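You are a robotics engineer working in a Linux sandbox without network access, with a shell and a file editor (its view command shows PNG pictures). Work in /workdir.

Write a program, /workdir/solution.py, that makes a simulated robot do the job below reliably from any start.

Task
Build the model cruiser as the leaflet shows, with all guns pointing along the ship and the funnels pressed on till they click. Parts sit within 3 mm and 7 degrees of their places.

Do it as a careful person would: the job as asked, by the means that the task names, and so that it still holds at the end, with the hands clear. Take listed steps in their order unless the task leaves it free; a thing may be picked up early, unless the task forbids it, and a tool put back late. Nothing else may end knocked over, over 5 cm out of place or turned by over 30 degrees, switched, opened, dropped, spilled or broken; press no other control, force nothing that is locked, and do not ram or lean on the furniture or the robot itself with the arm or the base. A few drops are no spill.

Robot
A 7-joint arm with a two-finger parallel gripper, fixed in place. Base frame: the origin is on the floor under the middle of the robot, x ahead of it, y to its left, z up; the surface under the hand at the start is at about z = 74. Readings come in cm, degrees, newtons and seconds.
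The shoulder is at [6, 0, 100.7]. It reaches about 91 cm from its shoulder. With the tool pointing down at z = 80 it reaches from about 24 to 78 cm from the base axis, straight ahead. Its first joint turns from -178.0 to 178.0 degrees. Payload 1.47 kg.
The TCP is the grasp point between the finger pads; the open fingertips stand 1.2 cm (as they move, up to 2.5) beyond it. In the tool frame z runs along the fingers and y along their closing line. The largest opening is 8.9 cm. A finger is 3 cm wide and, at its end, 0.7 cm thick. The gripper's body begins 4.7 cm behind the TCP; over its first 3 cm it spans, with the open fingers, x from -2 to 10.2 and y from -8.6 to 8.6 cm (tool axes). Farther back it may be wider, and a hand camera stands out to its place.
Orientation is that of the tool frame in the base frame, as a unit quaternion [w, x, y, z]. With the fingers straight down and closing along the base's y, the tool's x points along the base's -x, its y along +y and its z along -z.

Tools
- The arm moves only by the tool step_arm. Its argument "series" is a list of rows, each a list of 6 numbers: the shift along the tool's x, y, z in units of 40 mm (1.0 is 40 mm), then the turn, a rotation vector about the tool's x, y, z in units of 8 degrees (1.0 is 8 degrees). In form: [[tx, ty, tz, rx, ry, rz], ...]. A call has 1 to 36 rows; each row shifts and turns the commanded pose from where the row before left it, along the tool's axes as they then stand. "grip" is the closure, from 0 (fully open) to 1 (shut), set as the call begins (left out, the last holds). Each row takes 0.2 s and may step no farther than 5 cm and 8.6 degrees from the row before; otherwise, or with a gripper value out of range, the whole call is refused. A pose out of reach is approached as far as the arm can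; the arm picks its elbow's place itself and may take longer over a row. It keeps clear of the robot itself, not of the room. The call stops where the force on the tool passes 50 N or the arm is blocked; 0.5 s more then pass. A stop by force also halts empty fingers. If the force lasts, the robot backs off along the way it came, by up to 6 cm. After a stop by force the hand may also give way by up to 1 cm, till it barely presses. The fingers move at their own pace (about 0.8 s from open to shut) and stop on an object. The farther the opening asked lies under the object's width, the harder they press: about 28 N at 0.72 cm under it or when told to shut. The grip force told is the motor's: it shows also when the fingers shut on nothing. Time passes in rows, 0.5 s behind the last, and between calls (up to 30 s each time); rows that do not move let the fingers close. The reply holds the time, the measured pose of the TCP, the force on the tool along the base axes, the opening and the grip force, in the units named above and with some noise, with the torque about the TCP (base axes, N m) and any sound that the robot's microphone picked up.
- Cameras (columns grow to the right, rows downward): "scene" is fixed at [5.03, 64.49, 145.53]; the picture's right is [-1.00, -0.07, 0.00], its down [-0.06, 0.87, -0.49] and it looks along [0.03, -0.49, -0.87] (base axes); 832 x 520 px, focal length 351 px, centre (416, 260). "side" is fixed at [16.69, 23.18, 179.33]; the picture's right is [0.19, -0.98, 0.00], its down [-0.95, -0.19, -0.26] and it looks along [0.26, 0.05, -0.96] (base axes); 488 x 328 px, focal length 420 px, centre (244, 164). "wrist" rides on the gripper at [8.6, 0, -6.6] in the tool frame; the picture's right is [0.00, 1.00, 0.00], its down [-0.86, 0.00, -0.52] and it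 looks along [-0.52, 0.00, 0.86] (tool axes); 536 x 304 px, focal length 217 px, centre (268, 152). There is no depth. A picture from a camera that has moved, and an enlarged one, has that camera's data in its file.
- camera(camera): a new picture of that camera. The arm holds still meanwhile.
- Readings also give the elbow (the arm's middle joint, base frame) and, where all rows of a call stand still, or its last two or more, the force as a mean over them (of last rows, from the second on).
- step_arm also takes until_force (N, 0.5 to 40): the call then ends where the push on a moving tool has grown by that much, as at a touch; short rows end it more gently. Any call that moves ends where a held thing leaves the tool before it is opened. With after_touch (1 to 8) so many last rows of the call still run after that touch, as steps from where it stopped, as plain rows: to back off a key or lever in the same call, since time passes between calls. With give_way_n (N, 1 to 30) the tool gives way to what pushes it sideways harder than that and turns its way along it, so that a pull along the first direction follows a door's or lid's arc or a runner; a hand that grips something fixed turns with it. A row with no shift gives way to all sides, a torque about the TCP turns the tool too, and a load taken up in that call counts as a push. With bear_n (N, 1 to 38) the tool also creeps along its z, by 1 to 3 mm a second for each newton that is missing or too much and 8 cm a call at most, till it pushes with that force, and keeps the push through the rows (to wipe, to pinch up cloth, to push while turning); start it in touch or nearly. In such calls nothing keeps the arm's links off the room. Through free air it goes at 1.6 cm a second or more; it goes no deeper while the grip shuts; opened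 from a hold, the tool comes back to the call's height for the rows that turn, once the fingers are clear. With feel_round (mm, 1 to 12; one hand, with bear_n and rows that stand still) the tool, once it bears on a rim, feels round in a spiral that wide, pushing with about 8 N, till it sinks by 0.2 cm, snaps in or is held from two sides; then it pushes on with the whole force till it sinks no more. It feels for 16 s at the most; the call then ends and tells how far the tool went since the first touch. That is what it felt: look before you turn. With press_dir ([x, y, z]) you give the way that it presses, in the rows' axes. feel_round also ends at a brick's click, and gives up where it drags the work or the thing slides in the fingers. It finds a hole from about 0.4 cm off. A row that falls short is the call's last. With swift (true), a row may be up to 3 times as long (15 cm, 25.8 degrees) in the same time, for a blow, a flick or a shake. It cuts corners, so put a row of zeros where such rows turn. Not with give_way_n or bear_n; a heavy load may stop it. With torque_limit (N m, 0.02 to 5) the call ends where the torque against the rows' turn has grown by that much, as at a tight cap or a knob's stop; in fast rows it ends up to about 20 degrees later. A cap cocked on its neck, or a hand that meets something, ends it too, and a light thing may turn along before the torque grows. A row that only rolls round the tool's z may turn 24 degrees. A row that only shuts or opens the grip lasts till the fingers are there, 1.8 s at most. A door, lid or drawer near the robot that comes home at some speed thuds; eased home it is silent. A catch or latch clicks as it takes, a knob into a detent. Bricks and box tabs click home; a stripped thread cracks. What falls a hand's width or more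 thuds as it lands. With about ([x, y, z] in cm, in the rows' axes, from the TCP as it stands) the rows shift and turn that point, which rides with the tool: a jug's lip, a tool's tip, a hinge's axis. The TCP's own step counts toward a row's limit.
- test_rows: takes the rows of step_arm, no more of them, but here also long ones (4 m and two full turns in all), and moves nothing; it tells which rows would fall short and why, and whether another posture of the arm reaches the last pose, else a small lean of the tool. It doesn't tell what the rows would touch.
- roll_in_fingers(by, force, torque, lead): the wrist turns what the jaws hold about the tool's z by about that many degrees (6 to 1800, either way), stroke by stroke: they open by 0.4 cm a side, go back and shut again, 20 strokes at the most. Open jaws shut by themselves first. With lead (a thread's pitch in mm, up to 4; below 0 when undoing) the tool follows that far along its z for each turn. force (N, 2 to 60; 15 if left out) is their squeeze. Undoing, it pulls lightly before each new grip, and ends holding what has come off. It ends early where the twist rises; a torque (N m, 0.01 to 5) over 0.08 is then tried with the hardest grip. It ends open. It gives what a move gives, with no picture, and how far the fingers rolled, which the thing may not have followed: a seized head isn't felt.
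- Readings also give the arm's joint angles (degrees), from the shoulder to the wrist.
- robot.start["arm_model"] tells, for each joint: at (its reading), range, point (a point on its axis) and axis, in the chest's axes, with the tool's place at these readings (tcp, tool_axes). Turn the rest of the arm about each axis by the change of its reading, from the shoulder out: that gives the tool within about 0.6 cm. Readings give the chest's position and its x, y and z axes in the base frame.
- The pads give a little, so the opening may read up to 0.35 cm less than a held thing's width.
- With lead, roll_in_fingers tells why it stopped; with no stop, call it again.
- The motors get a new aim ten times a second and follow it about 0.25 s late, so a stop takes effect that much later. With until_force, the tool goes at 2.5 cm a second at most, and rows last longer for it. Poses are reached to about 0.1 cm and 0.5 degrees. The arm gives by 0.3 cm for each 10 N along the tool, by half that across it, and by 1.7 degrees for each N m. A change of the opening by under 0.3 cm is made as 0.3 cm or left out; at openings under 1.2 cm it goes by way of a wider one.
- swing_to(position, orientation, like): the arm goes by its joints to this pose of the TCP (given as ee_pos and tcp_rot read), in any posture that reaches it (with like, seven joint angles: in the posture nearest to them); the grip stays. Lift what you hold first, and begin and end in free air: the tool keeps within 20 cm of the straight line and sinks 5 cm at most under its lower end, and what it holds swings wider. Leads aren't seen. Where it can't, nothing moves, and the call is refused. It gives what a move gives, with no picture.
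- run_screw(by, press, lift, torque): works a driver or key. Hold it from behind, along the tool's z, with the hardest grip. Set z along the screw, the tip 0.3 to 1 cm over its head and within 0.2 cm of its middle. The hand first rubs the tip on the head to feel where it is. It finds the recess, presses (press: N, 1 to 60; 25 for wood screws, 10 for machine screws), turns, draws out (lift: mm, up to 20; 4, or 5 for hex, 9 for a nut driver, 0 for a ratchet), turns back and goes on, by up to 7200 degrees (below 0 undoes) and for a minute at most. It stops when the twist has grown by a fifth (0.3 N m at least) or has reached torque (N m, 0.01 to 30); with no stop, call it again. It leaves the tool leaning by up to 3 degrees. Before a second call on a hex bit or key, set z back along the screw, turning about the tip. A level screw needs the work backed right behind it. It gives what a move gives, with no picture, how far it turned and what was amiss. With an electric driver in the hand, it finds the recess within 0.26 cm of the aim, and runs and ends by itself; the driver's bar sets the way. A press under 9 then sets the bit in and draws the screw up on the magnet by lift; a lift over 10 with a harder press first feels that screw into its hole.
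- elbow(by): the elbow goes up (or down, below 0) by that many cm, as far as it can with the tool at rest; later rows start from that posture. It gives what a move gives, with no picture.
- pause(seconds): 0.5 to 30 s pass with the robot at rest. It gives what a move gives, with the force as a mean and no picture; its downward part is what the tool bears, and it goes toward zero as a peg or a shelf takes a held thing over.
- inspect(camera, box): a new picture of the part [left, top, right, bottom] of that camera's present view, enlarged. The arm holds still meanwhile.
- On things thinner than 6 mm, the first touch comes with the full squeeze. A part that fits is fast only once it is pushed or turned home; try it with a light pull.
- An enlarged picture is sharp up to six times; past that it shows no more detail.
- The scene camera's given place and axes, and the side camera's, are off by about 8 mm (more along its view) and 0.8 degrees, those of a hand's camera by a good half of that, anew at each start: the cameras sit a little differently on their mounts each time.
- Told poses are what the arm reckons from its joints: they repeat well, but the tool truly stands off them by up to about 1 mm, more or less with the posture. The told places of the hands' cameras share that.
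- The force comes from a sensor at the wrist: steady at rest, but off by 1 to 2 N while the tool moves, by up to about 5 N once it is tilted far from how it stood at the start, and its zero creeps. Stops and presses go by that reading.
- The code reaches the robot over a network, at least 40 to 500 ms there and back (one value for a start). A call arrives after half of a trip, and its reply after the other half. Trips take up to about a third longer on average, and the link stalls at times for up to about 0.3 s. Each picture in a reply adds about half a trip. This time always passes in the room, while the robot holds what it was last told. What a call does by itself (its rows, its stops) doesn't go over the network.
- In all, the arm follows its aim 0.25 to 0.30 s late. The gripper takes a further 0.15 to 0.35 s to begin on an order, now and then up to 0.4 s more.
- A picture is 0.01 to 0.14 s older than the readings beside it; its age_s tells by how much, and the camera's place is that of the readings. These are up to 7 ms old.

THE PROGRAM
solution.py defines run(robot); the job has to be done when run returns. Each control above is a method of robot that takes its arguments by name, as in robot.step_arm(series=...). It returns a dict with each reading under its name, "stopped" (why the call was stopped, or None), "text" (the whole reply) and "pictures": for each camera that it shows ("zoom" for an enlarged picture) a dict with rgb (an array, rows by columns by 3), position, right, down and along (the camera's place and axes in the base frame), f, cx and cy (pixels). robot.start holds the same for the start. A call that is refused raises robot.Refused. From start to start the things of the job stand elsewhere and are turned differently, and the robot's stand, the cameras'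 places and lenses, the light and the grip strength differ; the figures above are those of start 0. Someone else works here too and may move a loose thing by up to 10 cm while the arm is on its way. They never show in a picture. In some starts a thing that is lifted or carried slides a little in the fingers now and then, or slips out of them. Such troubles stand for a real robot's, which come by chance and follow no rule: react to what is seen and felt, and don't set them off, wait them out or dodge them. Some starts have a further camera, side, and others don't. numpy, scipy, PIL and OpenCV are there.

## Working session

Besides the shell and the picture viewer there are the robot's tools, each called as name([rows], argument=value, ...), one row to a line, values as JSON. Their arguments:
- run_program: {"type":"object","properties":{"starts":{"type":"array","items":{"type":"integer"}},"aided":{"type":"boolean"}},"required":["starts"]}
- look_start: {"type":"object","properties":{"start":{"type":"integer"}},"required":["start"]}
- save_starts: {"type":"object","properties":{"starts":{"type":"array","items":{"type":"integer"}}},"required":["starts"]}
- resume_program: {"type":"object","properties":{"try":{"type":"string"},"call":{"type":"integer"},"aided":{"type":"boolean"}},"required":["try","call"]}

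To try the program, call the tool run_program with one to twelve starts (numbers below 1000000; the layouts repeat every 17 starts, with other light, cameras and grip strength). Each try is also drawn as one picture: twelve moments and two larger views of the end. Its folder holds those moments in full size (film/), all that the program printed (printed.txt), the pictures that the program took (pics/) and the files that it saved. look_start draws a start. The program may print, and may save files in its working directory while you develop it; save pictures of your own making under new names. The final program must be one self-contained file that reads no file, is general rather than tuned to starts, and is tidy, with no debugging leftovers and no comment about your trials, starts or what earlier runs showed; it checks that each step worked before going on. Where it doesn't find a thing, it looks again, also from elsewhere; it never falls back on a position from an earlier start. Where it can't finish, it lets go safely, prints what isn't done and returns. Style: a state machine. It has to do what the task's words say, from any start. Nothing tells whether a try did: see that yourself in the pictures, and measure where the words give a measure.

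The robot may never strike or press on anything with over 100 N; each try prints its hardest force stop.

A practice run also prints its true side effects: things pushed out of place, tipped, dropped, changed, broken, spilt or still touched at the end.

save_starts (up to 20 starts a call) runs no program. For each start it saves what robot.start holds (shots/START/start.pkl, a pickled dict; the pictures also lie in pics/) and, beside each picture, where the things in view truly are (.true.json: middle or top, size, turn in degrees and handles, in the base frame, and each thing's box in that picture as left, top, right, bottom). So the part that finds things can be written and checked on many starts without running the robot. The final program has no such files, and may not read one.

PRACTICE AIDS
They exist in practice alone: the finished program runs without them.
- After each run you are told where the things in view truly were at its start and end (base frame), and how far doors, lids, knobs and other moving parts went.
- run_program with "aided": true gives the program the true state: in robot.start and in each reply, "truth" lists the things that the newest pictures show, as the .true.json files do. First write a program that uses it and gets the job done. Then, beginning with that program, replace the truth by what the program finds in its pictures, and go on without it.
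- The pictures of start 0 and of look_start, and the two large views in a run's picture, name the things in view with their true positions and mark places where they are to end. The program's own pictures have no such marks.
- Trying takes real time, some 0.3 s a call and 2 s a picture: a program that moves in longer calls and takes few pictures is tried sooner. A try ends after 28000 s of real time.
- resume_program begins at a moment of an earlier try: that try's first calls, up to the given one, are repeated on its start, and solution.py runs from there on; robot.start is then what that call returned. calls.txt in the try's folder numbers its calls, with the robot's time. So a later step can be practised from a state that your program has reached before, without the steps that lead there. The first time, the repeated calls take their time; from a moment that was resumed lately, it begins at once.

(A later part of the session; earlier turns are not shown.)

```bash
cd /workdir; sed -n 1,380p dev/job.py
```

```text
# ---------------------------------------------------------------- the job

State = enum.Enum('State', 'FIND_HULL SURVEY CHOOSE SEARCH STUDY APPROACH GRASP CARRY RETHINK ALIGN FIND_AGAIN '
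                           'LOWER PRESS RELEASE CHECK INSPECT FINISH DONE')

SURVEY_POINTS = ((-20, 0), (-20, -20), (2, -20), (24, -20), (24, 0), (2, 0))  # on the table, in the hull's axes
SQUEEZE = 0.8  # how much narrower than a part the fingers are told to close
TOUCH = 5.0  # newtons
PRESSES = (24.0, 31.0, 38.0)  # newtons on a funnel, till it clicks
GIVE = 0.065  # cm that the arm gives for each newton
MOST_TRIES = 16  # of each seat

GRIP_MIDDLE = np.array([0.0, 0.0, 1.7])
FIRMLY_HELD = (0.1, 0.06, 0.08, 0.6, 1.2, 1.5)  # in the tool's axes
SLID = (0.5, 0.06, 0.4, 0.6, 8.0, 2.0)
SEATED = play(0.1, 0.1, 1.5, 4.0)

# Where a part is tried after it has landed on top of what it should go onto: along the line of sight, and across it.
RETRIES = [(0, 0), (0, 0), (0.14, 0), (-0.14, 0), (0, 0.14), (0, -0.14), (0.27, 0), (-0.27, 0)]


class Dropped(Exception):
    """The part has left the fingers."""


class Load:
    """A part in the fingers. If final, aim is its goal in the frame of its seat; else a pose on the mat."""

    def __init__(self, plan, width, in_hand, aim, final):
        self.thing, self.kind, self.width, self.aim, self.final = plan.thing, plan.thing.kind, width, aim, final
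        self.rough = plan.rough  # whether it has to be looked for once it is set down
        self.least_width = 0.3 if plan.rough else max(width - 0.4, plan.width - SQUEEZE + 0.25)
        self.gripped = self.in_hand = in_hand  # as it is known to have been gripped, and as it was last seen
        self.target = None  # where its foot is to end, as last seen
        self.counts = collections.Counter()


def misplacement(kind, place, wanted):
    """How far a part is from a pose, in cm and in degrees."""
    off, middle = inv(wanted) @ place, kind.shape.middle * UP
    twist = 0 if kind.folds > 2 else wrap(heading(off[:, 0]) * kind.folds) / kind.folds
    return np.linalg.norm(apply(off, middle) - middle), math.hypot(twist, angle(off[:3, 2], UP))


def fit_in_hand(bench, kind, gripped, views):
    """Fits a held part to a near and a wide view. The fit has its pose in the hand, and tells if it has slid."""
    def fit_from(in_hand, spread=SLID, shown=views, reaches=FINE, fitter=Fit):
        fit = bench.fit(Thing(kind, tool @ in_hand), shown, spread, reaches, fitter, tool @ pose(GRIP_MIDDLE))
        fit.in_hand, fit.slid = inv(tool) @ fit.place, spread is SLID
        return fit

    def slides(along_x, along_z, swings):
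        return [moved(gripped, GRIP_MIDDLE, (x, 0, z, 0, swing, 0)) for x in along_x for z in along_z for swing in swings]

    def merit(fit):
        """A long swing is unlikely, and so is a slide uphill."""
        before, after = (Thing(kind, tool @ in_hand) for in_hand in (gripped, fit.in_hand))
        swing = np.linalg.norm(six_of(inv(before.place) @ after.place)[3:])
        return (fit.match * min(fit.length / (0.6 * firm.length + 0.01), 1) - swing / 1000
                - 0.15 * (after.middle[2] > before.middle[2] + 0.5))

    tool = views[0].tool
    firm = fit_from(gripped, FIRMLY_HELD, fitter=surest_fit)
    strained = (np.abs(firm.values[:6]) > 2.5 * np.array(FIRMLY_HELD)).any()
    if firm.match > 0.8 and not strained:
        return firm
    fits = [fit_from(start) for start in slides((-0.8, 0, 0.8), (0, 0.8), [0]) + slides([0], [0], (-15, 15))]
    if max(fit.match for fit in fits + [firm]) < 0.68:
        rough = [fit_from(start, SLID, views[1:], (0.6, 0.35, 0.2))
                 for start in slides(np.arange(-2, 3) * 0.8, np.arange(-1, 3) * 0.8, range(-90, 91, 15))]
        fits += [fit_from(fit.in_hand) for fit in sorted(rough, key=lambda f: -f.score * min(f.length, firm.length))[:5]]
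    slid = max(fits, key=merit)
    return slid if merit(slid) > firm.match + (-0.02 if strained else 0.08) else firm


class Builder:
    """The state machine: each state is the method of its name, and returns the next state."""

    def __init__(self, robot):
        self.robot, self.arm, self.bench = robot, Arm(robot), Bench()
        self.wide_view = None  # of the hull and all round it
        self.spots = np.zeros((0, 3))  # places on the mat
        self.seat = self.plan = self.load = None
        self.final = False  # whether the plan ends at the seat, not on the mat
        self.lost_at, self.doubtful = None, []
        self.changed = self.knocked = False  # what may have happened to the ship since it was last looked over
        self.tries = collections.Counter()
        self.clicked, self.given_up = set(), set()  # names of seats

    def run(self):
        state = State.FIND_HULL
        if RESUME: state = restore(self)  #DEV
        while state is not State.DONE:
            log('STATE', state.name, self.seat.name if self.seat else '', self.robot.calls)  #DEV
            if state is State.CHOOSE: checkpoint(self)  #DEV
            if state is State.CHOOSE and time.process_time() > 1500: state = State.FINISH  #DEV
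            try:
                state = getattr(self, state.name.lower())()
            except Dropped:
                log('DROPPED', self.load.kind.name, state.name, self.held().middle, sound(self.arm.text))  #DEV
                self.knocked |= self.over_ship(self.held().middle, 5)
                self.shun_grasp()
                state, self.load = self.lose(self.held().middle), None
            except self.robot.Refused:
                log('REFUSED')  #DEV
                self.tries['refused'] += 1
                state = State.FINISH if self.tries['refused'] < 3 else State.DONE
        undone = [seat.name for seat in SEATS if not self.is_done(seat)]
        print('Not done: ' + '; '.join(undone) if undone else 'The cruiser is built.')

    # What the states share

    def built(self):
        """The hull and the parts that are in their seats, by name."""
        return {t.seat.name if t.seat else 'hull': t for t in self.bench.things if t.seat or t.kind is HULL}

    def is_done(self, seat):
        return seat.name in self.built() and (seat.kind is not FUNNEL or seat.name in self.clicked)

    def loose(self, *kinds):
        return [t for t in self.bench.things if t.kind in kinds and not t.seat]

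    def over_ship(self, point, margin=0.0):
        return bool((np.abs(apply(inv(self.bench.hull.place), point)[:2]) < HULL.shape.high[:2] + margin).all())

    def missing(self):
        kinds = [seat.kind for seat in SEATS] + [HOLDER]
        for thing in self.bench.things:
            if thing.kind in kinds:
                kinds.remove(thing.kind)
        return kinds

    def lose(self, point, tumbled=True):
        """Begins a search for something that was last known near a point; one view may do if it is likely to stand."""
        self.lost_at, self.tries['search'] = point, int(tumbled)
        return State.SEARCH

    def look_for(self, thing, tumbled=False):
        """Begins a search for a thing that is not where it was thought to be."""
        self.rise()
        self.bench = self.bench.without(thing)
        return self.lose(thing.middle, tumbled or not as_supplied(thing))

    def shun_grasp(self):
        self.bench.shunned += ((self.plan.thing.kind, inv(self.plan.in_hand)[:3, :3]),)

    def miss(self):
        """After a plan that did not get hold of its part: another grasp is favoured, and the surroundings looked at."""
        self.shun_grasp()
        self.rise()
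        return self.lose(self.plan.thing.middle, tumbled=not as_supplied(self.plan.thing))

    def seat_place(self, seat):
        under = [self.seat_place(other) for other in SEATS if other.name == seat.base]
        return (under[0] if under else self.bench.hull.place) @ seat.offset

    def held(self):
        return Thing(self.load.kind, self.arm.pose @ self.load.in_hand)

    def goal(self):
        return self.seat_place(self.seat) @ self.load.aim if self.load.final else self.load.aim

    def height(self):
        return self.held().place[2, 3] - self.load.target[2]

    def check_load(self):
        if self.load and self.arm.opening < self.load.least_width:
            raise Dropped

    def travel(self, goal):
        """Takes the hand and its load to a tool pose; False if it does not get there."""
        if self.arm.out_of_posture(45 if self.load else 30):
            self.rise()
        return self.take_route(goal)

    def take_route(self, goal):
        arm, load = self.arm, self.load and (self.load.kind.shape, self.load.in_hand)
        route = None if goal is None else self.bench.route(arm.polar(), polar(goal), arm.opening, load)
        if route is None:
            log('NO ROUTE', goal is None)  #DEV
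            return False
        if TROUBLE and self.load: route = trouble(self, route)  #DEV
        way = [arm.pose] + route
        arm.follow(route)
        self.check_load()
        if arm.is_at(goal):
            return True
        log('NOT THERE', six_of(inv(arm.pose) @ goal), Posture(goal).joints, arm.force)  #DEV
        if arm.stopped or np.linalg.norm(arm.force) > TOUCH:
            here = int(np.argmin([np.abs(tool - arm.pose).sum() for tool in way]))
            arm.straight(*way[max(here - 2, 0):max(here, 1)][::-1])
            self.knocked = True
            self.check_load()
        return False

    def rise(self):
        """Takes the hand up into free air, and sets the arm's posture right there."""
        high = self.arm.polar()
        high[1:5] = np.clip(high[1], 42, 62), max(high[2], TABLE + (38 if self.load else 32)), 0, 0
        high[5] = np.clip(high[5], -120, 120)
        self.take_route(from_polar(high))
        if self.arm.pose[2, 3] > TABLE + 27:
            self.arm.straighten()

    def overlook(self, point, distance=41, twist=0, lean=20, width=51):
        """A view of a point from above, square to the hull but for twist; None if the hand cannot get there."""
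        twist += wrap(heading(self.bench.hull.place[:, 1]) - heading(point - SHOULDER))
        if self.travel(self.bench.viewpoint(point, distance, twist, lean, self.arm.opening)):
            return self.arm.look(point, width) if width else self.arm.look()
        return None

    def overlook_all(self, twist=0):
        frame = on_table(self.bench.hull)
        views = [self.overlook(apply(frame, (x, y, 0)), twist=twist) for x, y in SURVEY_POINTS]
        return [view for view in views if view]

    def move_ship(self, place):
        change = place @ inv(self.bench.hull.place)
        for thing in self.built().values():
            thing.place = change @ thing.place

    def locate_base(self, seat, views, scene):
        """The pose of what a seat is on, as these near views show it; None if the ship is not as expected."""
        built, point = self.built(), self.seat_place(seat)[:3, 3]
        ship = scene.fit_together(built.values(), views, pose(point), play(0.15, 0.08, 0.15, 0.3), FINE)
        log('SHIP', ship.match, ship.values)  #DEV
        if ship.match < 0.55:
            return None
        base = Thing(built[seat.base].kind, ship.change @ built[seat.base].place)
        scene = scene.without(built[seat.base])
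        if base.kind is MAST:
            fit = scene.fit(base, views, play(0.04, 0.02, 1.5, 0.1), FINE, frame=pose(base.place[:3, 3]))
        else:
            fit = scene.fit(base, views, play(0.04, 0.03, 0.15, 0.1 if base.kind is HULL else 0.7), FINE[2:], frame=pose(point))
        log('BASE', fit.match, fit.values)  #DEV
        if np.linalg.norm(ship.values[:2]) > 0.15 or abs(ship.values[5]) > 0.3:
            self.move_ship(moved(built['hull'].place, point, ship.values[:6] * (1, 1, 0, 0, 0, 1)))
        return fit.place

    def look_at_load(self):
        """Near and wide views of the load and what lies under it, and the load's fit to them."""
        arm, load, held = self.arm, self.load, self.held()
        foot = held.place[:3, 3]
        under = foot - min(np.linalg.norm(self.goal()[:3, 3] + load.kind.lead * UP - foot), 2.5) * UP
        views = [arm.look(foot if load.kind is MAST else (held.middle + foot + under) / 3, 13), arm.look(held.middle, 34)]
        self.check_load()
        dump('align', self, views)  #DEV
        fit = fit_in_hand(self.bench, load.kind, load.gripped, views)
        log('HELD', load.kind.name, fit.match, fit.values)  #DEV
        if fit.slid: log('SLID', load.kind.name, six_of(shifted(fit.in_hand, -GRIP_MIDDLE) @ inv(shifted(load.gripped, -GRIP_MIDDLE))))  #DEV
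        if fit.match > 0.45:
            load.in_hand = fit.in_hand
            load.gripped = fit.in_hand if fit.slid else load.gripped
        return views, fit

    def judge(self, thing, views):
        """Fits a part that was put in its seat. The fit has its place on the ship, and tells if it sits right."""
        seat, kind = thing.seat, thing.kind
        base = self.locate_base(seat, views, self.bench)
        wanted, scene = self.seat_place(seat) if base is None else base @ seat.offset, self.bench.without(thing)
        expected = Thing(kind, wanted)
        fit = scene.fit(expected, views, SEATED, FINE)
        if fit.match < 0.7:
            fit = max(fit, scene.fit(expected, views, ANYHOW, (0.9,) + FINE), key=lambda f: f.match)
        distance, turned = misplacement(kind, fit.place, wanted)
        leaning = kind in (MAST, TUB) and angle((wanted if kind is TUB else fit.place)[:3, 2], UP) > 1.5
        fit.right, fit.on_ship = fit.match > 0.55 and distance < 0.24 and turned < 4.5 and not leaning, base is not None
        log('CHECK', seat.name, fit.right, fit.match, fit.values, np.array([distance, turned])); keep('check', views[0], [Thing(kind, fit.place)], scene.things)  #DEV
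        fit.place = self.seat_place(seat) @ inv(wanted) @ fit.place
        return fit

    def examine(self, thing, twists):
        """The best judgement of a part from near by, with the hand as it is or turned by these twists; or None."""
        arm, fits = self.arm, []
        for twist in twists:
            if any(fit.right and fit.on_ship for fit in fits) or sum(fit.match > 0.7 for fit in fits) == 2:
                break
            if twist is None or self.travel(self.bench.viewpoint(
                    thing.middle, 20, wrap(arm.polar()[5] + twist), 0, arm.opening, thing)):
                views = [arm.look(thing.middle, 3.5 * (thing.shape.radius + 1.2)), arm.look(thing.middle, 34)]
                dump('check', self, views)  #DEV
                fits.append(self.judge(thing, views))
        return max(fits, key=lambda fit: fit.match + 0.1 * fit.right + 0.1 * fit.on_ship, default=None)

    def unseat(self, thing, fit):
        """Counts a part as loose again, with all that stands on it; as missing if the fit has not found it."""
        log('WRONG', thing.seat.name)  #DEV
        riders = [t for t in self.built().values() if t.seat and t.seat.base == thing.seat.name]
        if any(t.seat and t.seat.name in self.clicked for t in [thing] + riders):
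            print('The %s is out of place and cannot be taken off.' % thing.seat.name)
            self.given_up.add(thing.seat.name)
            return
        for rider in riders:
            self.unseat(rider, None)
        thing.seat = None
        if fit and fit.match > 0.6:
            thing.place = fit.place
        elif fit:
            self.look_for(thing)

    def forget_moved(self, views):
        """Takes the loose things off the bench that these views would have to show, but do not."""
        for thing in self.loose(*KINDS):
            showing = [view for view in views if view.shows(apply(thing.place, thing.shape.corners)).all()
                       and self.bench.in_view(thing, view.tool, view.opening) > 0.7]
            if showing and not is_there(self.bench.fit(thing, showing, ANYHOW, (0.4, 0.25, 0.15))):
                log('GONE', thing.kind.name, thing.middle)  #DEV
                self.bench = self.bench.without(thing)

    def find_seated(self, views):
        """Counts a missing part as in its seat where the views show it there; the ship is then due to be looked over."""
        for seat in SEATS:
            built = self.built()
            if self.tries[seat.name] and seat.name not in built and seat.base in built and seat.kind in self.missing():
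                thing = Thing(seat.kind, self.seat_place(seat))
                fit = self.bench.fit(thing, views, SEATED, FINE[1:4])
                log('IN SEAT?', seat.name, fit.score, fit.match, fit.values)  #DEV
                if is_there(fit) and fit.match > 0.6 and not self.bench.overlaps(thing):
                    thing.seat, self.knocked = seat, True
                    self.bench.things.append(thing)

    def plan_for(self, seat):
        """The next plan toward filling a seat, and whether it ends there."""
        bench, goals, plan = self.bench, in_all_turns(seat.kind, [(0.0, self.seat_place(seat))]), None
        strays = sorted((t for t in self.loose(*KINDS) if is_perched(t)), key=lambda t: -t.middle[2])
        if strays and [t.kind for t in strays] != [seat.kind]:
            plan = next(filter(None, (plan_aside(bench, stray, self.spots) for stray in strays)), None)
            if plan:
                return plan, False
        if seat.name in self.built():
            return plan_move(bench, self.built()[seat.name], goals), True
        parts = [t for t in strays if t.kind is seat.kind] or self.loose(seat.kind)
        for part in parts:
            plan = plan_move(bench, part, goals, plan.cost if plan else np.inf) or plan
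        for part in sorted(parts, key=as_supplied, reverse=True) if not plan or plan.cost > 11 else ():
            detour = plan_detour(bench, part, self.spots, goals, plan.cost - 3 if plan else 20)
            if detour:
                return detour, False
        return (plan, True) if plan else (next(filter(None, map(self.clear_way, parts)), None), False)

    def clear_way(self, part):
        """A plan that takes a part that cannot go to its seat, or a loose part that is near it, to a free place."""
        gaps = {t: gap_between(part.shape, part.place, t.shape, t.place, 6.0)
                for t in self.loose(*KINDS) if t is not part and not t.shoved}
        near = sorted((t for t in gaps if gaps[t] < 6.0), key=lambda t: gaps[t] - t.middle[2])
        for thing in near + [part] if can_grip(self.bench.without(*near), part) else [part] + near:
            plan = plan_aside(self.bench, thing, self.spots)
            if plan:
                thing.shoved = True
                return plan
        return None

    def fetch_early(self):
        """A plan that takes a part to a free place before the growing ship gets in the way of the hand, or None."""
        fixed = self.bench.without(*self.loose(*KINDS))
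        for part in self.loose(*KINDS):
            if part.kind.grips and not part.may_wait and not is_perched(part) and self.tries['fetch'] < 20:
                earlier = SEATS[:max(k for k, seat in enumerate(SEATS) if seat.kind is part.kind)]
                grown = fixed.plus(*(Thing(s.kind, self.seat_place(s)) for s in earlier if s.name not in self.built()))
                now, later = can_grip(fixed, part), can_grip(grown, part)
                if not now or not later or later.cost > now.cost + 1.5:
                    plan = plan_aside(self.bench, part, self.spots)
                    log('FETCH', part.kind.name, now and now.cost, later and later.cost, bool(plan))  #DEV
                    if plan:
                        self.tries['fetch'] += 1
                        return plan
                part.may_wait = True
        return None

    # The states

    def find_hull(self):
        guesses = [find_hull(View(picture, opening=self.arm.opening if name == 'wrist' else None))
                   for name, picture in self.robot.start['pictures'].items()]
        points = [place[:3, 3] - DECK * UP for score, place in sorted(guesses, key=lambda g: -g[0]) if score > 0.3]
        points += [from_polar((bearing, 60, TABLE, 0, 0, 0))[:3, 3] for bearing in (0, 40, 80, -40, -80)]
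        for point in points:
            for _ in range(2):
                if not self.travel(self.bench.viewpoint(point, 46, 0, 20)):
                    break
```

```bash
cd /workdir; sed -n 381,746p dev/job.py
```

```text
                self.arm.straighten()
                self.wide_view = self.arm.look()
                score, place = find_hull(self.wide_view)
                if score < 0.48:
                    break
                if np.linalg.norm((place[:3, 3] - point)[:2]) < 8:
                    place = self.bench.fit(Thing(HULL, place), [self.wide_view], LEVEL, (1.2, 0.6, 0.4)).place
                    self.bench.things = [Thing(HULL, place)]
                    return State.SURVEY
                point = place[:3, 3] - DECK * UP
        return State.FINISH

    def survey(self):
        bench, hull = self.bench, self.bench.hull
        obstacles, self.spots = find_surroundings(self.wide_view, hull)
        bench.things += obstacles
        views = self.overlook_all()
        self.arm.straighten()
        near = [self.overlook(apply(hull.place, (x, 0, 0)), 24, twist, 0, 28)
                for x, twist in ((-13, -110), (13, -110), (13, 110), (-13, 110))]
        of_hull = [view for view in [self.wide_view] + views + near
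                   if view and view.shows(apply(hull.place, hull.shape.points)).mean() > 0.25]
        calibration = calibrate(hull, of_hull)
        if calibration is None:
            self.tries['survey'] += 1
            return State.FIND_HULL if self.tries['survey'] < 3 else State.FINISH
        hull.place, self.arm.mount = calibration
        for view in views + of_hull:
            view.remount(self.arm.mount)
        bench.white = np.median([colour for view in of_hull for paint, colour, area, upward in view.paints(hull)
                                 if paint == 'white' and upward > 0.9 and area > 200], axis=0)
        find_things(bench, views, self.missing())
        return State.SEARCH if self.missing() else State.CHOOSE

    def choose(self):
        self.seat = seat = next((s for s in SEATS if not self.is_done(s) and s.name not in self.given_up
                                 and s.base in self.built()), None)
        if self.knocked or seat is None:
            return State.INSPECT if self.knocked or self.changed else State.FINISH
        self.plan, self.final = self.fetch_early(), False
        if not self.plan and self.tries[seat.name] < MOST_TRIES:
            self.tries[seat.name] += 1
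            self.plan, self.final = self.plan_for(seat)
        if not self.plan and self.tries[seat.name] < MOST_TRIES and seat.name not in self.built():
            self.tries[seat.name] += MOST_TRIES // 3
            parts = self.loose(seat.kind)
            log('NO PLAN', seat.name, len(parts))  #DEV
            return self.look_for(parts[-1], tumbled=True) if parts else self.lose(self.lost_at)
        if not self.plan:
            log('GIVEN UP', seat.name)  #DEV
            self.given_up.add(seat.name)
            return State.CHOOSE
        log('PLAN', show(self.plan), self.final)  #DEV
        return State.APPROACH

    def search(self):
        """Looks for what is missing or has moved: first round the place where it was lost, then everywhere."""
        turn_of_search = self.tries['search']
        self.tries['search'] += 1
        if self.lost_at is not None and turn_of_search < 2:
            sides = [(110, 30, 0), (-110, 30, 0), (0, 30, 10)] if turn_of_search else [(0, 34, 20)]
            point = np.r_[self.lost_at[:2], TABLE + DECK * self.over_ship(self.lost_at, 2)]
            views = list(filter(None, (self.overlook(point, distance, twist, lean, 44) for twist, distance, lean in sides)))
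        else:
            views = self.overlook_all(twist=(60, -60, 0)[turn_of_search % 3])
        dump('search', self, views)  #DEV
        self.forget_moved(views)
        self.find_seated(views)
        known, tumbled = len(self.bench.things), len(views) > 1
        find_things(self.bench, views, self.missing(), tumbled)
        log('SEARCHED', [k.name for k in self.missing()])  #DEV
        self.doubtful = [t for t in self.bench.things[known:] if tumbled and not (t.kind in (HOLDER, MAST) and as_supplied(t))]
        return self.search_on()

    def search_on(self):
        if self.doubtful:
            return State.STUDY
        return State.SEARCH if self.missing() and self.tries['search'] < 5 else State.CHOOSE

    def study(self):
        """Looks closely, from up to three sides, at a part that a search has found: is it one, and which way up?"""
        thing, views = self.doubtful.pop(), []
        for twist in (0, 110, -110):
            size = thing.shape.radius
            if self.travel(self.bench.viewpoint(thing.middle, 19 + size, twist, 0, self.arm.opening, thing)):
                views.append(self.arm.look(thing.middle, 3 * size + 12))
        if views:
            self.bench = self.bench.without(thing)
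            dump('study', self, views)  #DEV
            fit = which_way_up(self.bench, thing, views)
            log('STUDIED', thing.kind.name, fit.score, fit.match, fit.thing.middle, fit.place[2, :3])  #DEV
            self.bench.things += [fit.thing] if fit.score > CLEARLY and fit.match > 0.58 else []
        return self.search_on()

    def approach(self):
        arm, plan, thing = self.arm, self.plan, self.plan.thing
        stand = backed(plan.pick)
        if self.bench.in_view(thing, stand, plan.opening) < (0.3 if thing.kind in (DECKHOUSE, MAST) else 0.6):
            stand = self.bench.viewpoint(thing.middle, 22, polar(stand)[5], 0, plan.opening, thing)
        if plan.opening < arm.opening or self.bench.clearance(arm.pose, plan.opening) >= ROOM:
            arm.set_fingers(plan.opening)
        if not self.travel(stand):
            return self.miss()
        arm.set_fingers(plan.opening)
        view = arm.look(thing.middle, 3.5 * (thing.shape.radius + 0.9))
        spread = ANYHOW if not as_supplied(thing) else IN_HOLDER if thing.kind is MAST else ON_TABLE
        fit, scene = self.bench.fit(thing, [view], spread, FINE), self.bench.without(thing)
        if is_there(fit) and fit.score < 0.7 and thing.kind.folds == 1:  # it may point another way than it seemed to
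            turned = [Thing(thing.kind, fit.place @ flat(0, 0, 0, yaw)) for yaw in range(12, 360, 12)]
            fit = max([fit] + [scene.fit(t, [view], spread, FINE, Fit) for t in turned], key=lambda f: f.score)
        log('SEEN', fit.score, fit.match, fit.values); keep('pick', view, [Thing(thing.kind, fit.place)], self.bench.without(thing).things)  #DEV
        if not is_there(fit):
            if thing.seat:
                self.knocked = True
                return State.CHOOSE
            arm.straight(backed(arm.pose, 3))
            return self.look_for(thing)
        change, shift = fit.place @ inv(thing.place), Thing(thing.kind, fit.place).middle - thing.middle
        thing.place = fit.place
        if np.linalg.norm(shift) > 0.6 or np.linalg.norm(six_of(change)[3:]) > 8:
            return State.CHOOSE
        self.plan = plan._replace(pick=change @ plan.pick)
        return State.GRASP

    def grasp(self):
        arm, plan = self.arm, self.plan
        if not arm.is_at(backed(plan.pick)) and not self.travel(backed(plan.pick)):
            return self.miss()
        arm.straight(backed(plan.pick, 2.6), step=1.0)
        arm.straight(plan.pick, step=0.25, until_force=TOUCH)
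        off = (inv(arm.pose) @ plan.pick)[:3, 3]
        if np.linalg.norm(off) < 0.25:
            arm.set_fingers(0 if plan.rough else plan.width - SQUEEZE)
            off = (inv(arm.pose) @ plan.pick)[:3, 3]
            log('GRIP', arm.opening, plan.width, arm.squeeze, off)  #DEV
            if arm.opening > 0.5 if plan.rough else abs(arm.opening - plan.width) < 0.45:
                aim = inv(self.seat_place(self.seat)) @ plan.goal if self.final else plan.goal
                self.load = Load(plan, arm.opening, shifted(plan.in_hand, off * (1, 0, 1)), aim, self.final)
                self.bench, self.changed, arm.clicked = self.bench.without(plan.thing), True, False
                if plan.thing.seat:
                    return State.PRESS
                arm.shift(lift_of(plan.thing.kind) * UP, step=0.8)
                self.check_load()
                return State.CARRY
            arm.set_fingers(plan.opening)
        log('MISSED', off)  #DEV
        arm.straight(backed(arm.pose))
        return self.miss()

    def carry(self):
        """Brings the part over its goal, so high that it touches nothing however it may have slid on the way."""
        load, bench, shape = self.load, self.bench, self.load.kind.shape
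        load.counts['looks'] = 0
        hover = stand_off = shifted(self.goal() @ inv(load.in_hand), (load.kind.lead + HOVER) * UP)
        for up in np.arange(0.8, 10, 0.8):
            higher = from_polar(drawn_in(polar(shifted(hover, up * UP)))[0])
            if bench.gap(shape, stand_off @ load.in_hand, SWING) == SWING or \
                    bench.clearance(higher, load.width, (shape, load.in_hand), 0.2) < 0.2:
                break
            stand_off = higher
        if self.travel(stand_off):
            return State.ALIGN
        self.look_at_load()
        self.rise()
        return State.RETHINK

    def rethink(self):
        """Finds another way to the seat for the part as it now lies in the hand, or else a place on the mat."""
        load, bench = self.load, self.bench
        load.counts['rethinks'] += 1
        if load.final and load.counts['rethinks'] < 5:
            goals = in_all_turns(load.kind, [(10 * up, shifted(self.seat_place(self.seat), up * UP)) for up in (0, 0.1, 0.2)])
            goal = plan_release(bench, load.kind, load.in_hand, load.width, goals)
            if goal is not None:
                load.aim = inv(self.seat_place(self.seat)) @ goal
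                return State.CARRY
        load.final = False
        load.counts['spots'] += 1
        places = free_frames(bench, self.held(), self.spots)[load.counts['spots'] // 2:]
        for rough, frames in itertools.product((load.rough, True), places):
            goals = [(cost + 4 * (1 - rest[2, 2]) + 8 * up, shifted(frame @ rest, up * UP))
                     for rest in ([as_it_lies(self.held())] if rough else rests(load.kind))
                     for up in (0, 0.3, 0.8, 1.5) for cost, frame in frames]
            aim = plan_release(bench, load.kind, load.in_hand, load.width, in_all_turns(load.kind, goals))
            if aim is not None:
                load.aim, load.rough = aim, rough
                return State.CARRY
        return State.FINISH

    def align(self):
        """Looks at the part in the fingers and at its seat, and brings the one just over the other."""
        arm, load, before = self.arm, self.load, self.held()
        kind, lead = load.kind, load.kind.lead if load.final else 0.0
        if load.rough:
            load.target = load.aim[:3, 3]
            return State.LOWER
        load.counts['looks'] += 1
        views, fit = self.look_at_load()
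        held, goal = self.held(), self.goal()
        if fit.match <= 0.45 and load.final:
            load.final = False
            return State.RETHINK
        if fit.slid:
            tool = goal @ inv(load.in_hand)
            if angle(held.place[:3, 2], before.place[:3, 2]) > 8 or \
                    tightness(self.bench, Thing(kind, goal), tool, load.width, load.width + LET_GO, lead + HOVER) == np.inf:
                return State.RETHINK
        load.target = goal[:3, 3]
        if load.final:
            base = self.locate_base(self.seat, views, self.bench.plus(held))
            if base is None:
                return State.FIND_AGAIN
            goal = base @ self.seat.offset @ load.aim
            load.target = base[:3, 3] + self.seat.offset[:3, 3] if kind is TUB else goal[:3, 3]
            keep('align', views[0], [held, Thing(self.built()[self.seat.base].kind, base)], self.bench.without(self.built()[self.seat.base]).things)  #DEV

        entry = shifted(goal, lead * (goal[:3, 2] if kind is TUB else UP) + 0.5 * UP)
        error = np.linalg.norm((held.place[:3, 3] - entry[:3, 3])[:2])
        log('ERROR', error, six_of(inv(entry) @ held.place))  #DEV
        again = load.final and load.counts['looks'] < 6 and (load.counts['looks'] < 2 or error > 0.3)
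        if again or not load.final or misplacement(HULL, held.place, entry)[1] > 0.7:
            tool = entry @ inv(load.in_hand)
            above = shifted(tool, np.clip(arm.pose[2, 3] - tool[2, 3], 0, HOVER - 0.5) * UP)
            arm.straight(above, tool, step=0.5, until_force=1.5 * TOUCH)
            self.check_load()
            if load.final and (arm.stopped or np.linalg.norm(arm.force) > 1.2 * TOUCH):  # something is in the way
                log('IN THE WAY', arm.force)  #DEV
                self.tries[self.seat.name] += 3
                load.final, self.knocked = False, True
                self.rise()
                return State.RETHINK
        if again:
            return State.ALIGN
        sight = unit((held.place - views[0].camera)[:3, 3] * (1, 1, 0))
        self.centre(entry[:3, 3] + RETRIES[load.counts['landings'] % len(RETRIES)] @ np.array([sight, np.cross(UP, sight)]))
        return State.LOWER

    def centre(self, point):
        """Shifts the hand on the level till the foot of its load is over a point."""
        for _ in range(3):
            error = (point - self.held().place[:3, 3]) * (1, 1, 0)
            if np.abs(error).max() > 0.06:
                self.arm.shift(error)
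        self.check_load()
        log('LEFT', (point - self.held().place[:3, 3])[:2])  #DEV

    def find_again(self):
        """Looks for the ship where it is not as expected."""
        self.tries['find again'] += 1
        twist = 40 * (self.tries['find again'] % 3 - 1)
        view = self.overlook(self.bench.hull.place[:3, 3] - DECK * UP, 46, twist, 20, None)
        score, place = find_hull(view) if view else (0, None)
        if score > 0.3:
            self.move_ship(place)
            fit = self.bench.fit_together(self.built().values(), [view], pose(place[:3, 3]), LEVEL, (1.2, 0.6, 0.4, 0.2))
            self.move_ship(fit.change @ place)
        log('FOUND AGAIN', score, six_of(self.bench.hull.place))  #DEV
        self.knocked = True
        if not self.load:
            return State.CHOOSE
        self.load.counts['rethinks'] += 2
        return State.RETHINK

    def lower(self):
        """Sets the part down, and tells from the height of the touch whether it has gone onto its seat."""
        arm, load = self.arm, self.load
        kind, lead = load.kind, load.kind.lead
        if kind is TUB and load.final and arm.shift(-2 * UP, step=0.1, until_force=TOUCH):
            self.centre(load.target)
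        arm.shift(-(self.height() + 0.3) * UP, step=0.1, until_force=TOUCH)
        self.check_load()
        height = self.height()
        log('DOWN', height, arm.force, bool(arm.stopped), sound(arm.text))  #DEV
        if not load.final:
            return State.RELEASE
        if height < (0.3 if kind is FUNNEL else min(0.4 * lead, 0.35)):
            return State.PRESS if kind is FUNNEL else State.RELEASE
        load.counts['landings'] += 1
        if lead < 1 and height < lead + 0.5:
            # The touch shows how far off the part was misjudged along the line of sight.
            ray = self.held().middle - (arm.pose @ CAMERA)[:3, 3]
            excess = height - np.clip(height, lead - 0.15, lead)
            load.gripped = load.in_hand = shifted(load.in_hand, -excess / ray[2] * ray @ arm.pose[:3, :3])
        arm.shift(max(lead + 0.5 - self.height() + GIVE * arm.force[2], 0.3) * UP, step=0.5)
        self.check_load()
        if load.counts['landings'] < len(RETRIES):
            load.counts['looks'] = 1
            return State.ALIGN
        load.final = False
        return State.RETHINK

    def press(self):
        """Pushes a funnel home, harder each time, till it is heard to click."""
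        arm = self.arm
        for push in PRESSES:
            if not arm.clicked:
                arm.shift(-1.3 * GIVE * push * UP, step=0.1, until_force=push - max(arm.force[2], 0))
                self.check_load()
                log('PRESS', self.held().place[2, 3] - self.seat_place(self.seat)[2, 3], arm.force, bool(arm.stopped), sound(arm.text))  #DEV
        if arm.clicked:
            self.clicked.add(self.seat.name)
        else:
            self.tries[self.seat.name] += 2
        return State.RELEASE

    def release(self):
        arm, load, thing = self.arm, self.load, self.load.thing
        if arm.force[2] > 3:
            arm.shift(GIVE * (arm.force[2] - 1.5) * UP, step=0.3)
        thing.place, self.load = self.held().place, None
        self.bench.things.append(thing)
        if thing.kind in (MAST, TUB):  # a mast has to come to rest upright before the fingers leave it
            arm.set_fingers(load.width + 0.3)
            arm.wait(1.0)
        arm.set_fingers(load.width + LET_GO)
        arm.straight(backed(arm.pose, 1.5), backed(arm.pose), step=1.0)
        if load.final:
            thing.seat, thing.place = self.seat, self.seat_place(self.seat)
            return State.CHECK
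        thing.place = shifted(load.aim, (TABLE - lowest(thing.shape, load.aim)) * UP)
        return self.look_for(thing) if load.rough else State.CHOOSE

    def check(self):
        """Makes sure that the part sits right, in doubt also from another side."""
        thing = self.built()[self.seat.name]
        fit = self.examine(thing, (None, 90, -90))
        if not fit.on_ship:
            return State.FIND_AGAIN
        if not fit.right:
            self.unseat(thing, fit)
        return self.lose(self.lost_at) if not fit.right and self.missing() else State.CHOOSE

    def inspect(self):
        """Looks the whole ship over, and closely at each part that seems not to sit right."""
        self.changed = self.knocked = False
        self.tries['inspections'] += 1
        if self.tries['inspections'] > 12:
            return State.CHOOSE
        right, missing = set(), len(self.missing())
        for x, twist in ((-14, -110), (0, -110), (14, -110), (14, 110), (0, 110), (-14, 110)):
            point = apply(self.bench.hull.place, (x, 0, 3))
            due = [t for t in self.built().values() if t.seat and t not in right and
                   abs(apply(inv(self.bench.hull.place), t.middle)[0] - x) <= 7]
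            view = self.overlook(point, 25, twist, 0, 34) if due else None
            if view: dump('inspect', self, [view])  #DEV
            right.update(t for t in due if view and self.bench.in_view(t, view.tool, view.opening) > 0.4
                         and self.judge(t, [view]).right)
        for seat in SEATS:
            thing = self.built().get(seat.name)
            fit = self.examine(thing, (0, 90, -90)) if thing and thing not in right and seat.name not in self.given_up else None
            if fit and not fit.right:
                self.unseat(thing, fit)
        return self.lose(self.lost_at) if len(self.missing()) > missing else State.CHOOSE

    def finish(self):
        if self.load:
            self.arm.shift((TABLE - lowest(self.load.kind.shape, self.held().place)) * UP, step=0.4, until_force=TOUCH)
            self.load.final, self.load.aim = False, self.held().place
            self.release()
        self.rise()
        return State.DONE


def run(robot):
    robot = Counting(robot)  #DEV
    Builder(robot).run()
```

```bash
cd /workdir; cat dev/bench.py dev/arm.py dev/debug.py
```

```text
# ---------------------------------------------------------------- the bench

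SWELL = 0.015  # how much fatter or thinner than they are things may look
ROOM, SWING = 1.5, 2.4  # kept round the hand on its way: empty, and with a part that may slide in it


def play(sideways, up, tilt, twist):
    """How far a thing may be off its supposed pose, in cm and degrees, as the spread of a fit."""
    return sideways, sideways, up, tilt, tilt, twist


class Thing:
    """Something on the table; a part that has been put in its place knows its seat."""

    def __init__(self, kind, place):
        self.kind, self.shape, self.place, self.seat = kind, kind.shape, place, None
        self.may_wait = False  # whether it is known that it need not be fetched before its turn
        self.shoved = False  # whether it has been moved out of another part's way

    @property
    def middle(self):
        return apply(self.place, self.shape.middle)


def obstacle(place, *solids):
    return Thing(Kind('obstacle', Shape(solids)), place)


class Bench:
    """The things as they were last seen, and the room that they leave for the arm."""

    def __init__(self, things=(), white=None, shunned=()):
        self.things, self.white = list(things), white
        self.shunned = shunned  # (kind, the hand's orientation on it) of the grasps that have not worked

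    def without(self, *things):
        return Bench((t for t in self.things if t not in things), self.white, self.shunned)

    def plus(self, *things):
        return Bench(self.things + list(things), self.white, self.shunned)

    def of_kind(self, kind):
        return [t for t in self.things if t.kind is kind]

    @property
    def hull(self):
        return self.of_kind(HULL)[0]

    def gap(self, shape, place, within):
        """The distance of a placed shape from the nearest thing, as far as it is under within."""
        local = apply(inv(place), np.reshape([t.middle for t in self.things], (-1, 3)))
        apart = np.linalg.norm(local - local.clip(shape.low, shape.high), axis=1) - [t.shape.radius for t in self.things]
        for k in np.argsort(apart):
            if within <= 0 or apart[k] > within:
                break
            within = gap_between(shape, place, self.things[k].shape, self.things[k].place, within)
        return within

    def bedding(self, thing):
        """The gap between a thing's edges and what is nearest to them; below 0 if it is sunk into something."""
        points = apply(thing.place, thing.shape.cloud)
        near = [t for t in self.things if t.kind.name != 'obstacle'
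                and np.linalg.norm(t.middle - thing.middle) < t.shape.radius + thing.shape.radius + 2]
        return min([points[:, 2].min() - TABLE] + [t.shape.gap(apply(inv(t.place), points), 2.0) for t in near])

    def overlaps(self, thing):
        """Whether another loose part or a part of the ship already takes up this thing's room."""
        core = apply(thing.place, (thing.shape.cloud + thing.shape.middle) / 2)
        return any(t.shape.gap(apply(inv(t.place), core), 0.1) < -0.05 for t in self.things
                   if t.kind.grips or t.kind is HOLDER and thing.kind is not MAST)

    def clearance(self, tool, opening, load=None, within=ROOM):
        """The least gap round the hand and its load (a shape and its pose in the hand); it may graze the table."""
        for shape, place in [(hand(opening), tool)] + ([(load[0], tool @ load[1])] if load else []):
            within = self.gap(shape, place, min(within, lowest(shape, place) - TABLE + 0.1))
        return within

    def arm_clear(self, tools):
        """Whether the wrist and the forearm keep off the table and all things, for each tool pose."""
        arm = Posture(tools)
        shares = np.linspace(0, 0.8, 7)[:, None, None]
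        balls = np.concatenate([[arm.flange], arm.wrist + shares * (arm.elbow - arm.wrist)])
        lowest = balls[..., 2].min(0) - LINK_RADIUS
        clear = lowest > TABLE + 2
        for thing in self.things:
            if thing.middle[2] + thing.shape.radius > lowest.min():
                local = apply(inv(thing.place), balls.reshape(-1, 3))
                gaps = np.min([solid.gap(local) for solid in thing.shape.solids], 0)
                clear &= gaps.reshape(len(balls), -1).min(0) > LINK_RADIUS
        return clear

    def route(self, start, goal, opening, load=None):
        """Tool poses from one polar pose to another: up, across as low as is safe, and down."""
        def clear(way, margin):
            poses = [from_polar(values) for values in way]
            return not poses or (self.arm_clear(poses).all() and
                                 all(self.clearance(T, opening, load, margin) >= margin for T in poses))

        def rising_late(way, room):
            """The way kept down till it has to rise, so that a part that slips does not fall far."""
            height = start[2]
            for values in way[:-1]:
                lower = (np.r_[values[:2], z, values[3:]] for z in np.arange(height, values[2], 1.5))
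                height = values[2] = next((low for low in lower if np.isfinite(Posture(from_polar(low)).strain[0])
                                           and clear([low], room)), values)[2]
            for k in reversed(range(len(way) - 1)):
                way[k][2] = max(way[k][2], way[k + 1][2] - 2.5)
            return way

        ends = [self.clearance(from_polar(end), opening, load) for end in (start, goal)]
        if ends[1] <= 0:
            return None
        short = np.abs(goal - start) @ (1, 1, 0, 0.2, 0.2, 0.2) < 5
        rooms = [min(0.8 * min(ends), ROOM)] if short else [SWING, ROOM] if load else [ROOM]
        for room, lift in itertools.product(rooms, (0, 1.5, 3, 5, 7.5, 10, 13, 17, 22, 28)):
            for inward in [(0, 0)] + [(0, 8)] * bool(load and not short) + [(8, 8)] * (lift > 3):
                high = np.array([start, goal])
                high[:, 1], high[:, 2] = high[:, 1] - inward, max(start[2], goal[2]) + lift
                high = drawn_in(high)
                across, down = joined(*high), joined(high[1], goal)
                if clear(across, room) and clear(down, min(0.8 * ends[1], 0.6 + inward[1])) \
                        and clear(joined(start, high[0]), min(0.8 * ends[0] - 0.05, 0.6)):
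                    across = rising_late([high[0]] + across, room) if load and not inward[0] else [high[0]] + across
                    return [from_polar(values) for values in joined(start, across[0]) + across[1:] + down]
        return None

    def in_view(self, thing, tool, opening):
        """The share of a thing's edges that the hand's camera would have in sight; a mast shows little from its end."""
        camera = tool @ CAMERA
        points = thing.shape.points[thing.shape.visible(apply(inv(thing.place), camera[:3, 3]))]
        points = apply(thing.place, points[::1 + len(points) // 60])
        seen = apply(inv(camera), points)
        shown = (np.abs(seen[:, :2]) < seen[:, 2:] * (1.15, 0.66)).all(1)
        for shape, place in [(hand(opening, False), tool)] + [(t.shape, t.place) for t in self.things if t is not thing]:
            shown &= ~shape.hides(apply(inv(place), camera[:3, 3]), apply(inv(place), points))
        aslant = np.linalg.norm(np.cross(thing.place[:3, 2], unit(thing.middle - camera[:3, 3])))
        return shown.mean() * (min(aslant / 0.4, 1) if thing.kind is MAST else 1)

    def viewpoint(self, point, distance, twist, lean, opening=WIDEST, thing=None):
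        """A free tool pose whose camera looks at the point, as near to this twist and lean as may be."""
        poses, costs = [], []
        for a, b in itertools.product(range(-165, 166, 15), (-30, -15, 0, 10, 20, 30)):
            T = hand_pose((0, 0, 0), heading(point - SHOULDER) + 180 + a, b)
            camera = T @ CAMERA
            poses.append(shifted(T, point - distance * unit(camera[:3, 2] - 0.15 * camera[:3, 1]) - camera[:3, 3]))
            costs.append(abs(a - twist) / 30 + abs(b - lean) / 10)
        costs = costs + Posture(poses).strain + np.where(self.arm_clear(poses), 0, np.inf)
        for share, k in itertools.product((0.7, 0.35), np.argsort(costs)[:np.isfinite(costs).sum()]):
            if (not thing or self.in_view(thing, poses[k], opening) > share) and self.clearance(poses[k], opening) >= ROOM:
                return poses[k]
        return None

    def likeness(self, thing, views):
        """How well, from 0 to 1, the colours where a thing would show agree with its paints."""
        agreements, weights = [0.7], [8.0]
        for view in views if self.white is not None else ():
            for paint, colour, area, upward in view.paints(thing, self.things):
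                (red, green, blue), wall = np.log(colour / self.white), min(1.2 * (1 - upward), 1)
                least, most, redness, blueness = PAINTS[paint] + wall * WALL_SHADE
                light = (red + green + blue) / 3
                off = np.array([light - np.clip(light, least, most), red - green - redness, blue - green - blueness])
                off /= np.array([0.2, 0.15, 0.19]) * (1 + 0.4 * wall)
                agreements.append(math.exp(-0.5 * np.sum(off[:1 if paint == 'black' else 3] ** 2)))
                weights.append(math.sqrt(area) * (2.2 - wall))
        return float(np.average(agreements, weights=weights))

    def fit(self, thing, views, spread, reaches, fitter=surest_fit, frame=None):
        """Fits a thing to the views. The fit has its place, and a score that counts its colours too."""
        fit = self.fit_together([thing], views, pose(thing.middle) if frame is None else frame, spread, reaches, fitter)
        fit.place = fit.change @ thing.place
        fit.thing = Thing(thing.kind, fit.place)
        fit.score = fit.match * (0.4 + 0.6 * self.without(thing).likeness(fit.thing, views))
        return fit

    def fit_together(self, things, views, frame, spread, reaches, fitter=surest_fit):
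        """Fits things to the views as one body that shifts and turns in a frame. The fit has the change of its pose."""
        sightings = [view.sighting(t.shape, t.place, self.without(t).things) for view in views for t in things]

        def model(values):
            change = frame @ nudge(values[:6]) @ inv(frame)
            changes = {view: inv(view.camera) @ change @ view.camera for view in views}
            return [Sighting(s.view, s.shape, changes[s.view] @ s.place, s.blockers, values[6]) for s in sightings]

        fit = fitter(model, spread + (SWELL,), reaches)
        fit.change = frame @ nudge(fit.values[:6]) @ inv(frame)
        return fit


# ---------------------------------------------------------------- moving

class Arm:
    """The robot's controls in terms of tool poses, with its latest readings."""

    def __init__(self, robot):
        self.robot, self.mount, self.clicked = robot, np.eye(4), False
        self.take(robot.start)

    def take(self, reply):
        w, x, y, z = reply['tcp_rot']
        self.pose = pose(reply['ee_pos'], Rotation.from_quat([x, y, z, w]).as_matrix())
        self.opening, self.squeeze = reply['gripper_width'], reply['gripper_force']
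        self.force, self.joints = np.array(reply['wrist_force']), np.array(reply['joint angles'])
        self.stopped, self.at_rest = reply.get('stopped'), False
        self.clicked |= any(noise in str(reply.get('heard', '')) for noise in ('snap', 'click'))
        self.text = reply.get('text', '')  #DEV
        log('   .', self.pose[:3, 3], 'w', self.opening, self.squeeze, 'F', self.force, 'j', self.joints.round(), self.stopped or '', sound(self.text))  #DEV
        return not self.stopped

    def is_at(self, goal):
        off = six_of(inv(self.pose) @ goal)
        return np.linalg.norm(off[:3]) < 0.6 and np.linalg.norm(off[3:]) < 3

    def follow(self, poses, **options):
        """Goes through the poses, one a row; False if the arm was stopped on the way."""
        for first in range(0, len(poses), 36):
            if first and not self.is_at(poses[first - 1]):
                return False
            part = [self.pose] + list(poses[first:first + 36])
            rows = np.array([six_of(inv(a) @ b) for a, b in zip(part, part[1:])]) / (4, 4, 4, 8, 8, 8)
            for half, most in ((rows[:, :3], 1.24), (rows[:, 3:], 1.07)):
                half /= np.maximum(np.linalg.norm(half, axis=1, keepdims=True) / most, 1)
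            if not self.take(self.robot.step_arm(series=rows.tolist(), **options)):
                return False
        return True

    def straight(self, *goals, step=2.0, **options):
        poses, at = [], self.pose
        for goal in goals:
            move = six_of(inv(at) @ goal)
            n = 1 + int(max(np.linalg.norm(move[:3]) / step, np.linalg.norm(move[3:]) / 5))
            poses += [at @ nudge(move * (k + 1) / n) for k in range(n)]
            at = goal
        return self.follow(poses, **options)

    def shift(self, by, step=2.0, **options):
        """A plain shift in whole millimetres of the base's axes, which is as fine as the arm steps."""
        return self.straight(shifted(self.pose, np.round(by, 1)), step=step, **options)

    @staticmethod
    def closure(opening):
        return float(np.clip(1 - opening / WIDEST, 0, 1))

    def set_fingers(self, opening):
        self.take(self.robot.step_arm(series=[[0.0] * 6] * 2, grip=self.closure(opening)))

    def polar(self):
        values = polar(self.pose)
        values[5] = wrap(values[5] + self.joints[6]) - self.joints[6]
        return values

    def out_of_posture(self, by):
        """Whether the elbow has drifted aside by so many degrees, or is about to bend the wrong way."""
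        return abs(self.joints[2]) > by or self.joints[3] < 28

    def straighten(self):
        """Brings the elbow back up where it is out of posture; the hand has to be in free air."""
        posture = Posture(self.pose)
        if self.out_of_posture(15) and np.isfinite(posture.strain[0]):
            x, y, z, w = Rotation.from_matrix(self.pose[:3, :3]).as_quat()
            try:
                self.take(self.robot.swing_to(position=self.pose[:3, 3].tolist(), orientation=[w, x, y, z],
                                              like=posture.joints[0].tolist()))
            except self.robot.Refused:
                pass

    def wait(self, seconds):
        self.take(self.robot.pause(seconds=seconds))
        self.at_rest = True

    def look(self, point=None, width=None):
        """A wrist picture: the whole view, or about width cm of it round a point."""
        if not self.at_rest:
            self.wait(0.5)
        if point is None:
            picture = self.robot.camera(camera='wrist')['pictures']['wrist']
        else:
            whole = self.robot.start['pictures']['wrist']
            size = np.array(whole['rgb'].shape[1::-1], float)
            x, y, z = apply(inv(self.pose @ CAMERA @ self.mount), point)
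            half = size / 2 * np.clip(width * whole['f'] / max(z, 1) / size[0], 1 / 6, 1)
            middle = np.clip((whole['cx'], whole['cy']) + whole['f'] * np.array([x, y]) / max(z, 1), half, size - half)
            box = [*(middle - half).tolist(), *(middle + half).tolist()]
            picture = self.robot.inspect(camera='wrist', box=box)['pictures']['zoom']
        return View(picture, self.pose, self.opening, self.mount)


def joined(a, b):
    """Polar poses a row apart between two such poses, drawn in where they would lie out of reach."""
    d = b - a
    length = np.linalg.norm([d[0] * DEG * max(a[1], b[1]), d[1], d[2]])
    turning = abs(d[0] + d[5]) + math.hypot(d[3], d[4]) + abs(d[0]) * DEG * math.hypot(*b[3:5])
    if length < 0.02 and turning < 0.1:
        return []
    n = 1 + int(max(length / 3.2, turning / 7.5))
    shares = np.unique(np.r_[0.4, 1:n, n - 0.4, n]) / n
    return list(drawn_in(a + d * shares[:, None]))


def drawn_in(values):
    values = np.array(values, float).reshape(-1, 6)
    for _ in range(3):
        values[:, 1] -= 1.1 * (Posture([from_polar(v) for v in values]).stretch - FULL_STRETCH).clip(0)
    return values


import pickle, time, re  #DEV
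np.set_printoptions(precision=2, suppress=True, linewidth=200)  #DEV
LOG = open('log.txt', 'w')  #DEV
def log(*a):  #DEV
    print('%6.1f' % time.process_time(), *[round(x, 3) if isinstance(x, float) else x for x in a], file=LOG, flush=True)  #DEV
def sound(t):  #DEV
    return ' | '.join(l for l in t.split('\n') if re.search('sound|hear|click|thud|short|felt|sank', l))  #DEV
def show(p):  #DEV
    a, b = Posture(p.pick), Posture(p.goal @ inv(p.in_hand))  #DEV
    return '%s cost %.1f w %.1f/%.1f lean %.0f %.0f str %.1f %.1f tw %.0f %.0f tilt %.1f pad %s at %s' % (p.thing.kind.name, p.cost, p.width, p.opening, a.lean[0], b.lean[0], a.stretch[0], b.stretch[0], a.joints[0, 6], b.joints[0, 6], angle(p.goal[:3, 2], UP), p.in_hand[:3, 3].round(1), p.thing.middle)  #DEV
KEPT = [0]  #DEV
def keep(name, view, things, others):  #DEV
    im = (255 * (view.image[:, :, ::-1].clip(0, 255) / 255.) ** .7).astype('u1')  #DEV
    for k, t in enumerate(things):  #DEV
        s = view.sighting(t.shape, t.place, [o for o in list(things) + list(others) if o is not t])  #DEV
        for u, v in s.samples()[1]: cv2.circle(im, (int(round(u * 8)), int(round(v * 8))), 5, (255, 255, 0) if k else (255, 0, 255), -1, cv2.LINE_AA, 3)  #DEV
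    KEPT[0] += 1; cv2.imwrite('k%03d_%s.jpg' % (KEPT[0], name), im); log('   kept', KEPT[0])  #DEV
DUMPS = [0]  #DEV
def dump(name, b, views):  #DEV
    DUMPS[0] += 1; log('   dump', DUMPS[0])  #DEV
    pickle.dump(dict(plain(b), pose=b.arm.pose, truth=b.robot.truths[-len(views):], load=b.load and dict(b.load.__dict__, thing=None, kind=b.load.kind.name), seat=b.seat.name if b.seat else None,  #DEV
        views=[(v.tool, v.f, v.centre, v.opening, cv2.imencode('.png', v.raw)[1]) for v in views]), open('d%03d_%s.pkl' % (DUMPS[0], name), 'wb'))  #DEV
RESUME = None  #DEV
class Counting:  #DEV
    def __init__(self, robot):  #DEV
        self.truths = []  #DEV
        self.real, self.calls, self.Refused, self.start = robot, 0, robot.Refused, robot.start  #DEV
        if RESUME: self.start = dict(robot.pause(seconds=0.5), pictures={'wrist': dict(rgb=np.zeros((304, 536, 3)), f=216.8, cx=268., cy=152.)})  #DEV
    def __getattr__(self, name):  #DEV
        def call(**k):  #DEV
            self.calls += 1  #DEV
            r = getattr(self.real, name)(**k)  #DEV
            if name in ('inspect', 'camera'): self.truths.append(r.get('truth'))  #DEV
            return r  #DEV
        return call  #DEV
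def plain(b):  #DEV
    T = [(t.kind.name, t.place, t.seat.name if t.seat else None, [dict(s.__dict__, patches=[]) for s in t.shape.solids] if t.kind.name == 'obstacle' else None) for t in b.bench.things]  #DEV
    return dict(things=T, white=b.bench.white, mount=b.arm.mount, spots=b.spots, tries=b.tries, given_up=b.given_up, clicked=b.clicked)  #DEV
def things_of(d):  #DEV
    out = []  #DEV
    for name, place, seat, solids in d['things']:  #DEV
        if solids:  #DEV
            S = [Solid.__new__(Solid) for _ in solids]  #DEV
            for s, x in zip(S, solids): s.__dict__.update(x, patches=[])  #DEV
            out.append(obstacle(place, *S))  #DEV
        else:  #DEV
            out.append(Thing(next(k for k in KINDS + (HULL,) if k.name == name), place)); out[-1].seat = next((s for s in SEATS if s.name == seat), None)  #DEV
    return out  #DEV
def checkpoint(b):  #DEV
    pickle.dump(plain(b), open('c%04d.pkl' % b.robot.calls, 'wb'))  #DEV
def restore(b):  #DEV
    d = pickle.loads(RESUME)  #DEV
    b.bench, b.arm.mount, b.spots, b.tries, b.given_up = Bench(things_of(d), d['white']), d['mount'], d['spots'], d['tries'], d['given_up']  #DEV
    b.clicked, b.changed = d.get('clicked') or {t.seat.name for t in b.bench.of_kind(FUNNEL) if t.seat}, True  #DEV
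    return State.CHOOSE  #DEV
TROUBLE = 0  #DEV
DROPS = {}  #DEV
def trouble(b, route):  #DEV
    rng = DROPS.setdefault('rng', np.random.default_rng(int(1000 * abs(b.bench.hull.place[0, 3])) % 9973))  #DEV
    if b.seat.name in DROPS or len(route) < 8 or not b.load.final: return route  #DEV
    DROPS[b.seat.name] = 1  #DEV
    if rng.random() > TROUBLE: return route  #DEV
    k = min(int(len(route) * rng.uniform(0.3, 1.0)), len(route) - 2)  #DEV
    b.arm.follow(route[:k]); log('TROUBLE', b.seat.name, k, len(route), b.held().middle)  #DEV
    b.arm.follow(route[k:k + 3] + route[k + 2:k + 3] * 2, grip=b.arm.closure(b.load.width + 0.6)); b.arm.set_fingers(b.load.width - SQUEEZE)  #DEV
    b.check_load(); return route[k + 3:] or route[-1:]  #DEV
```

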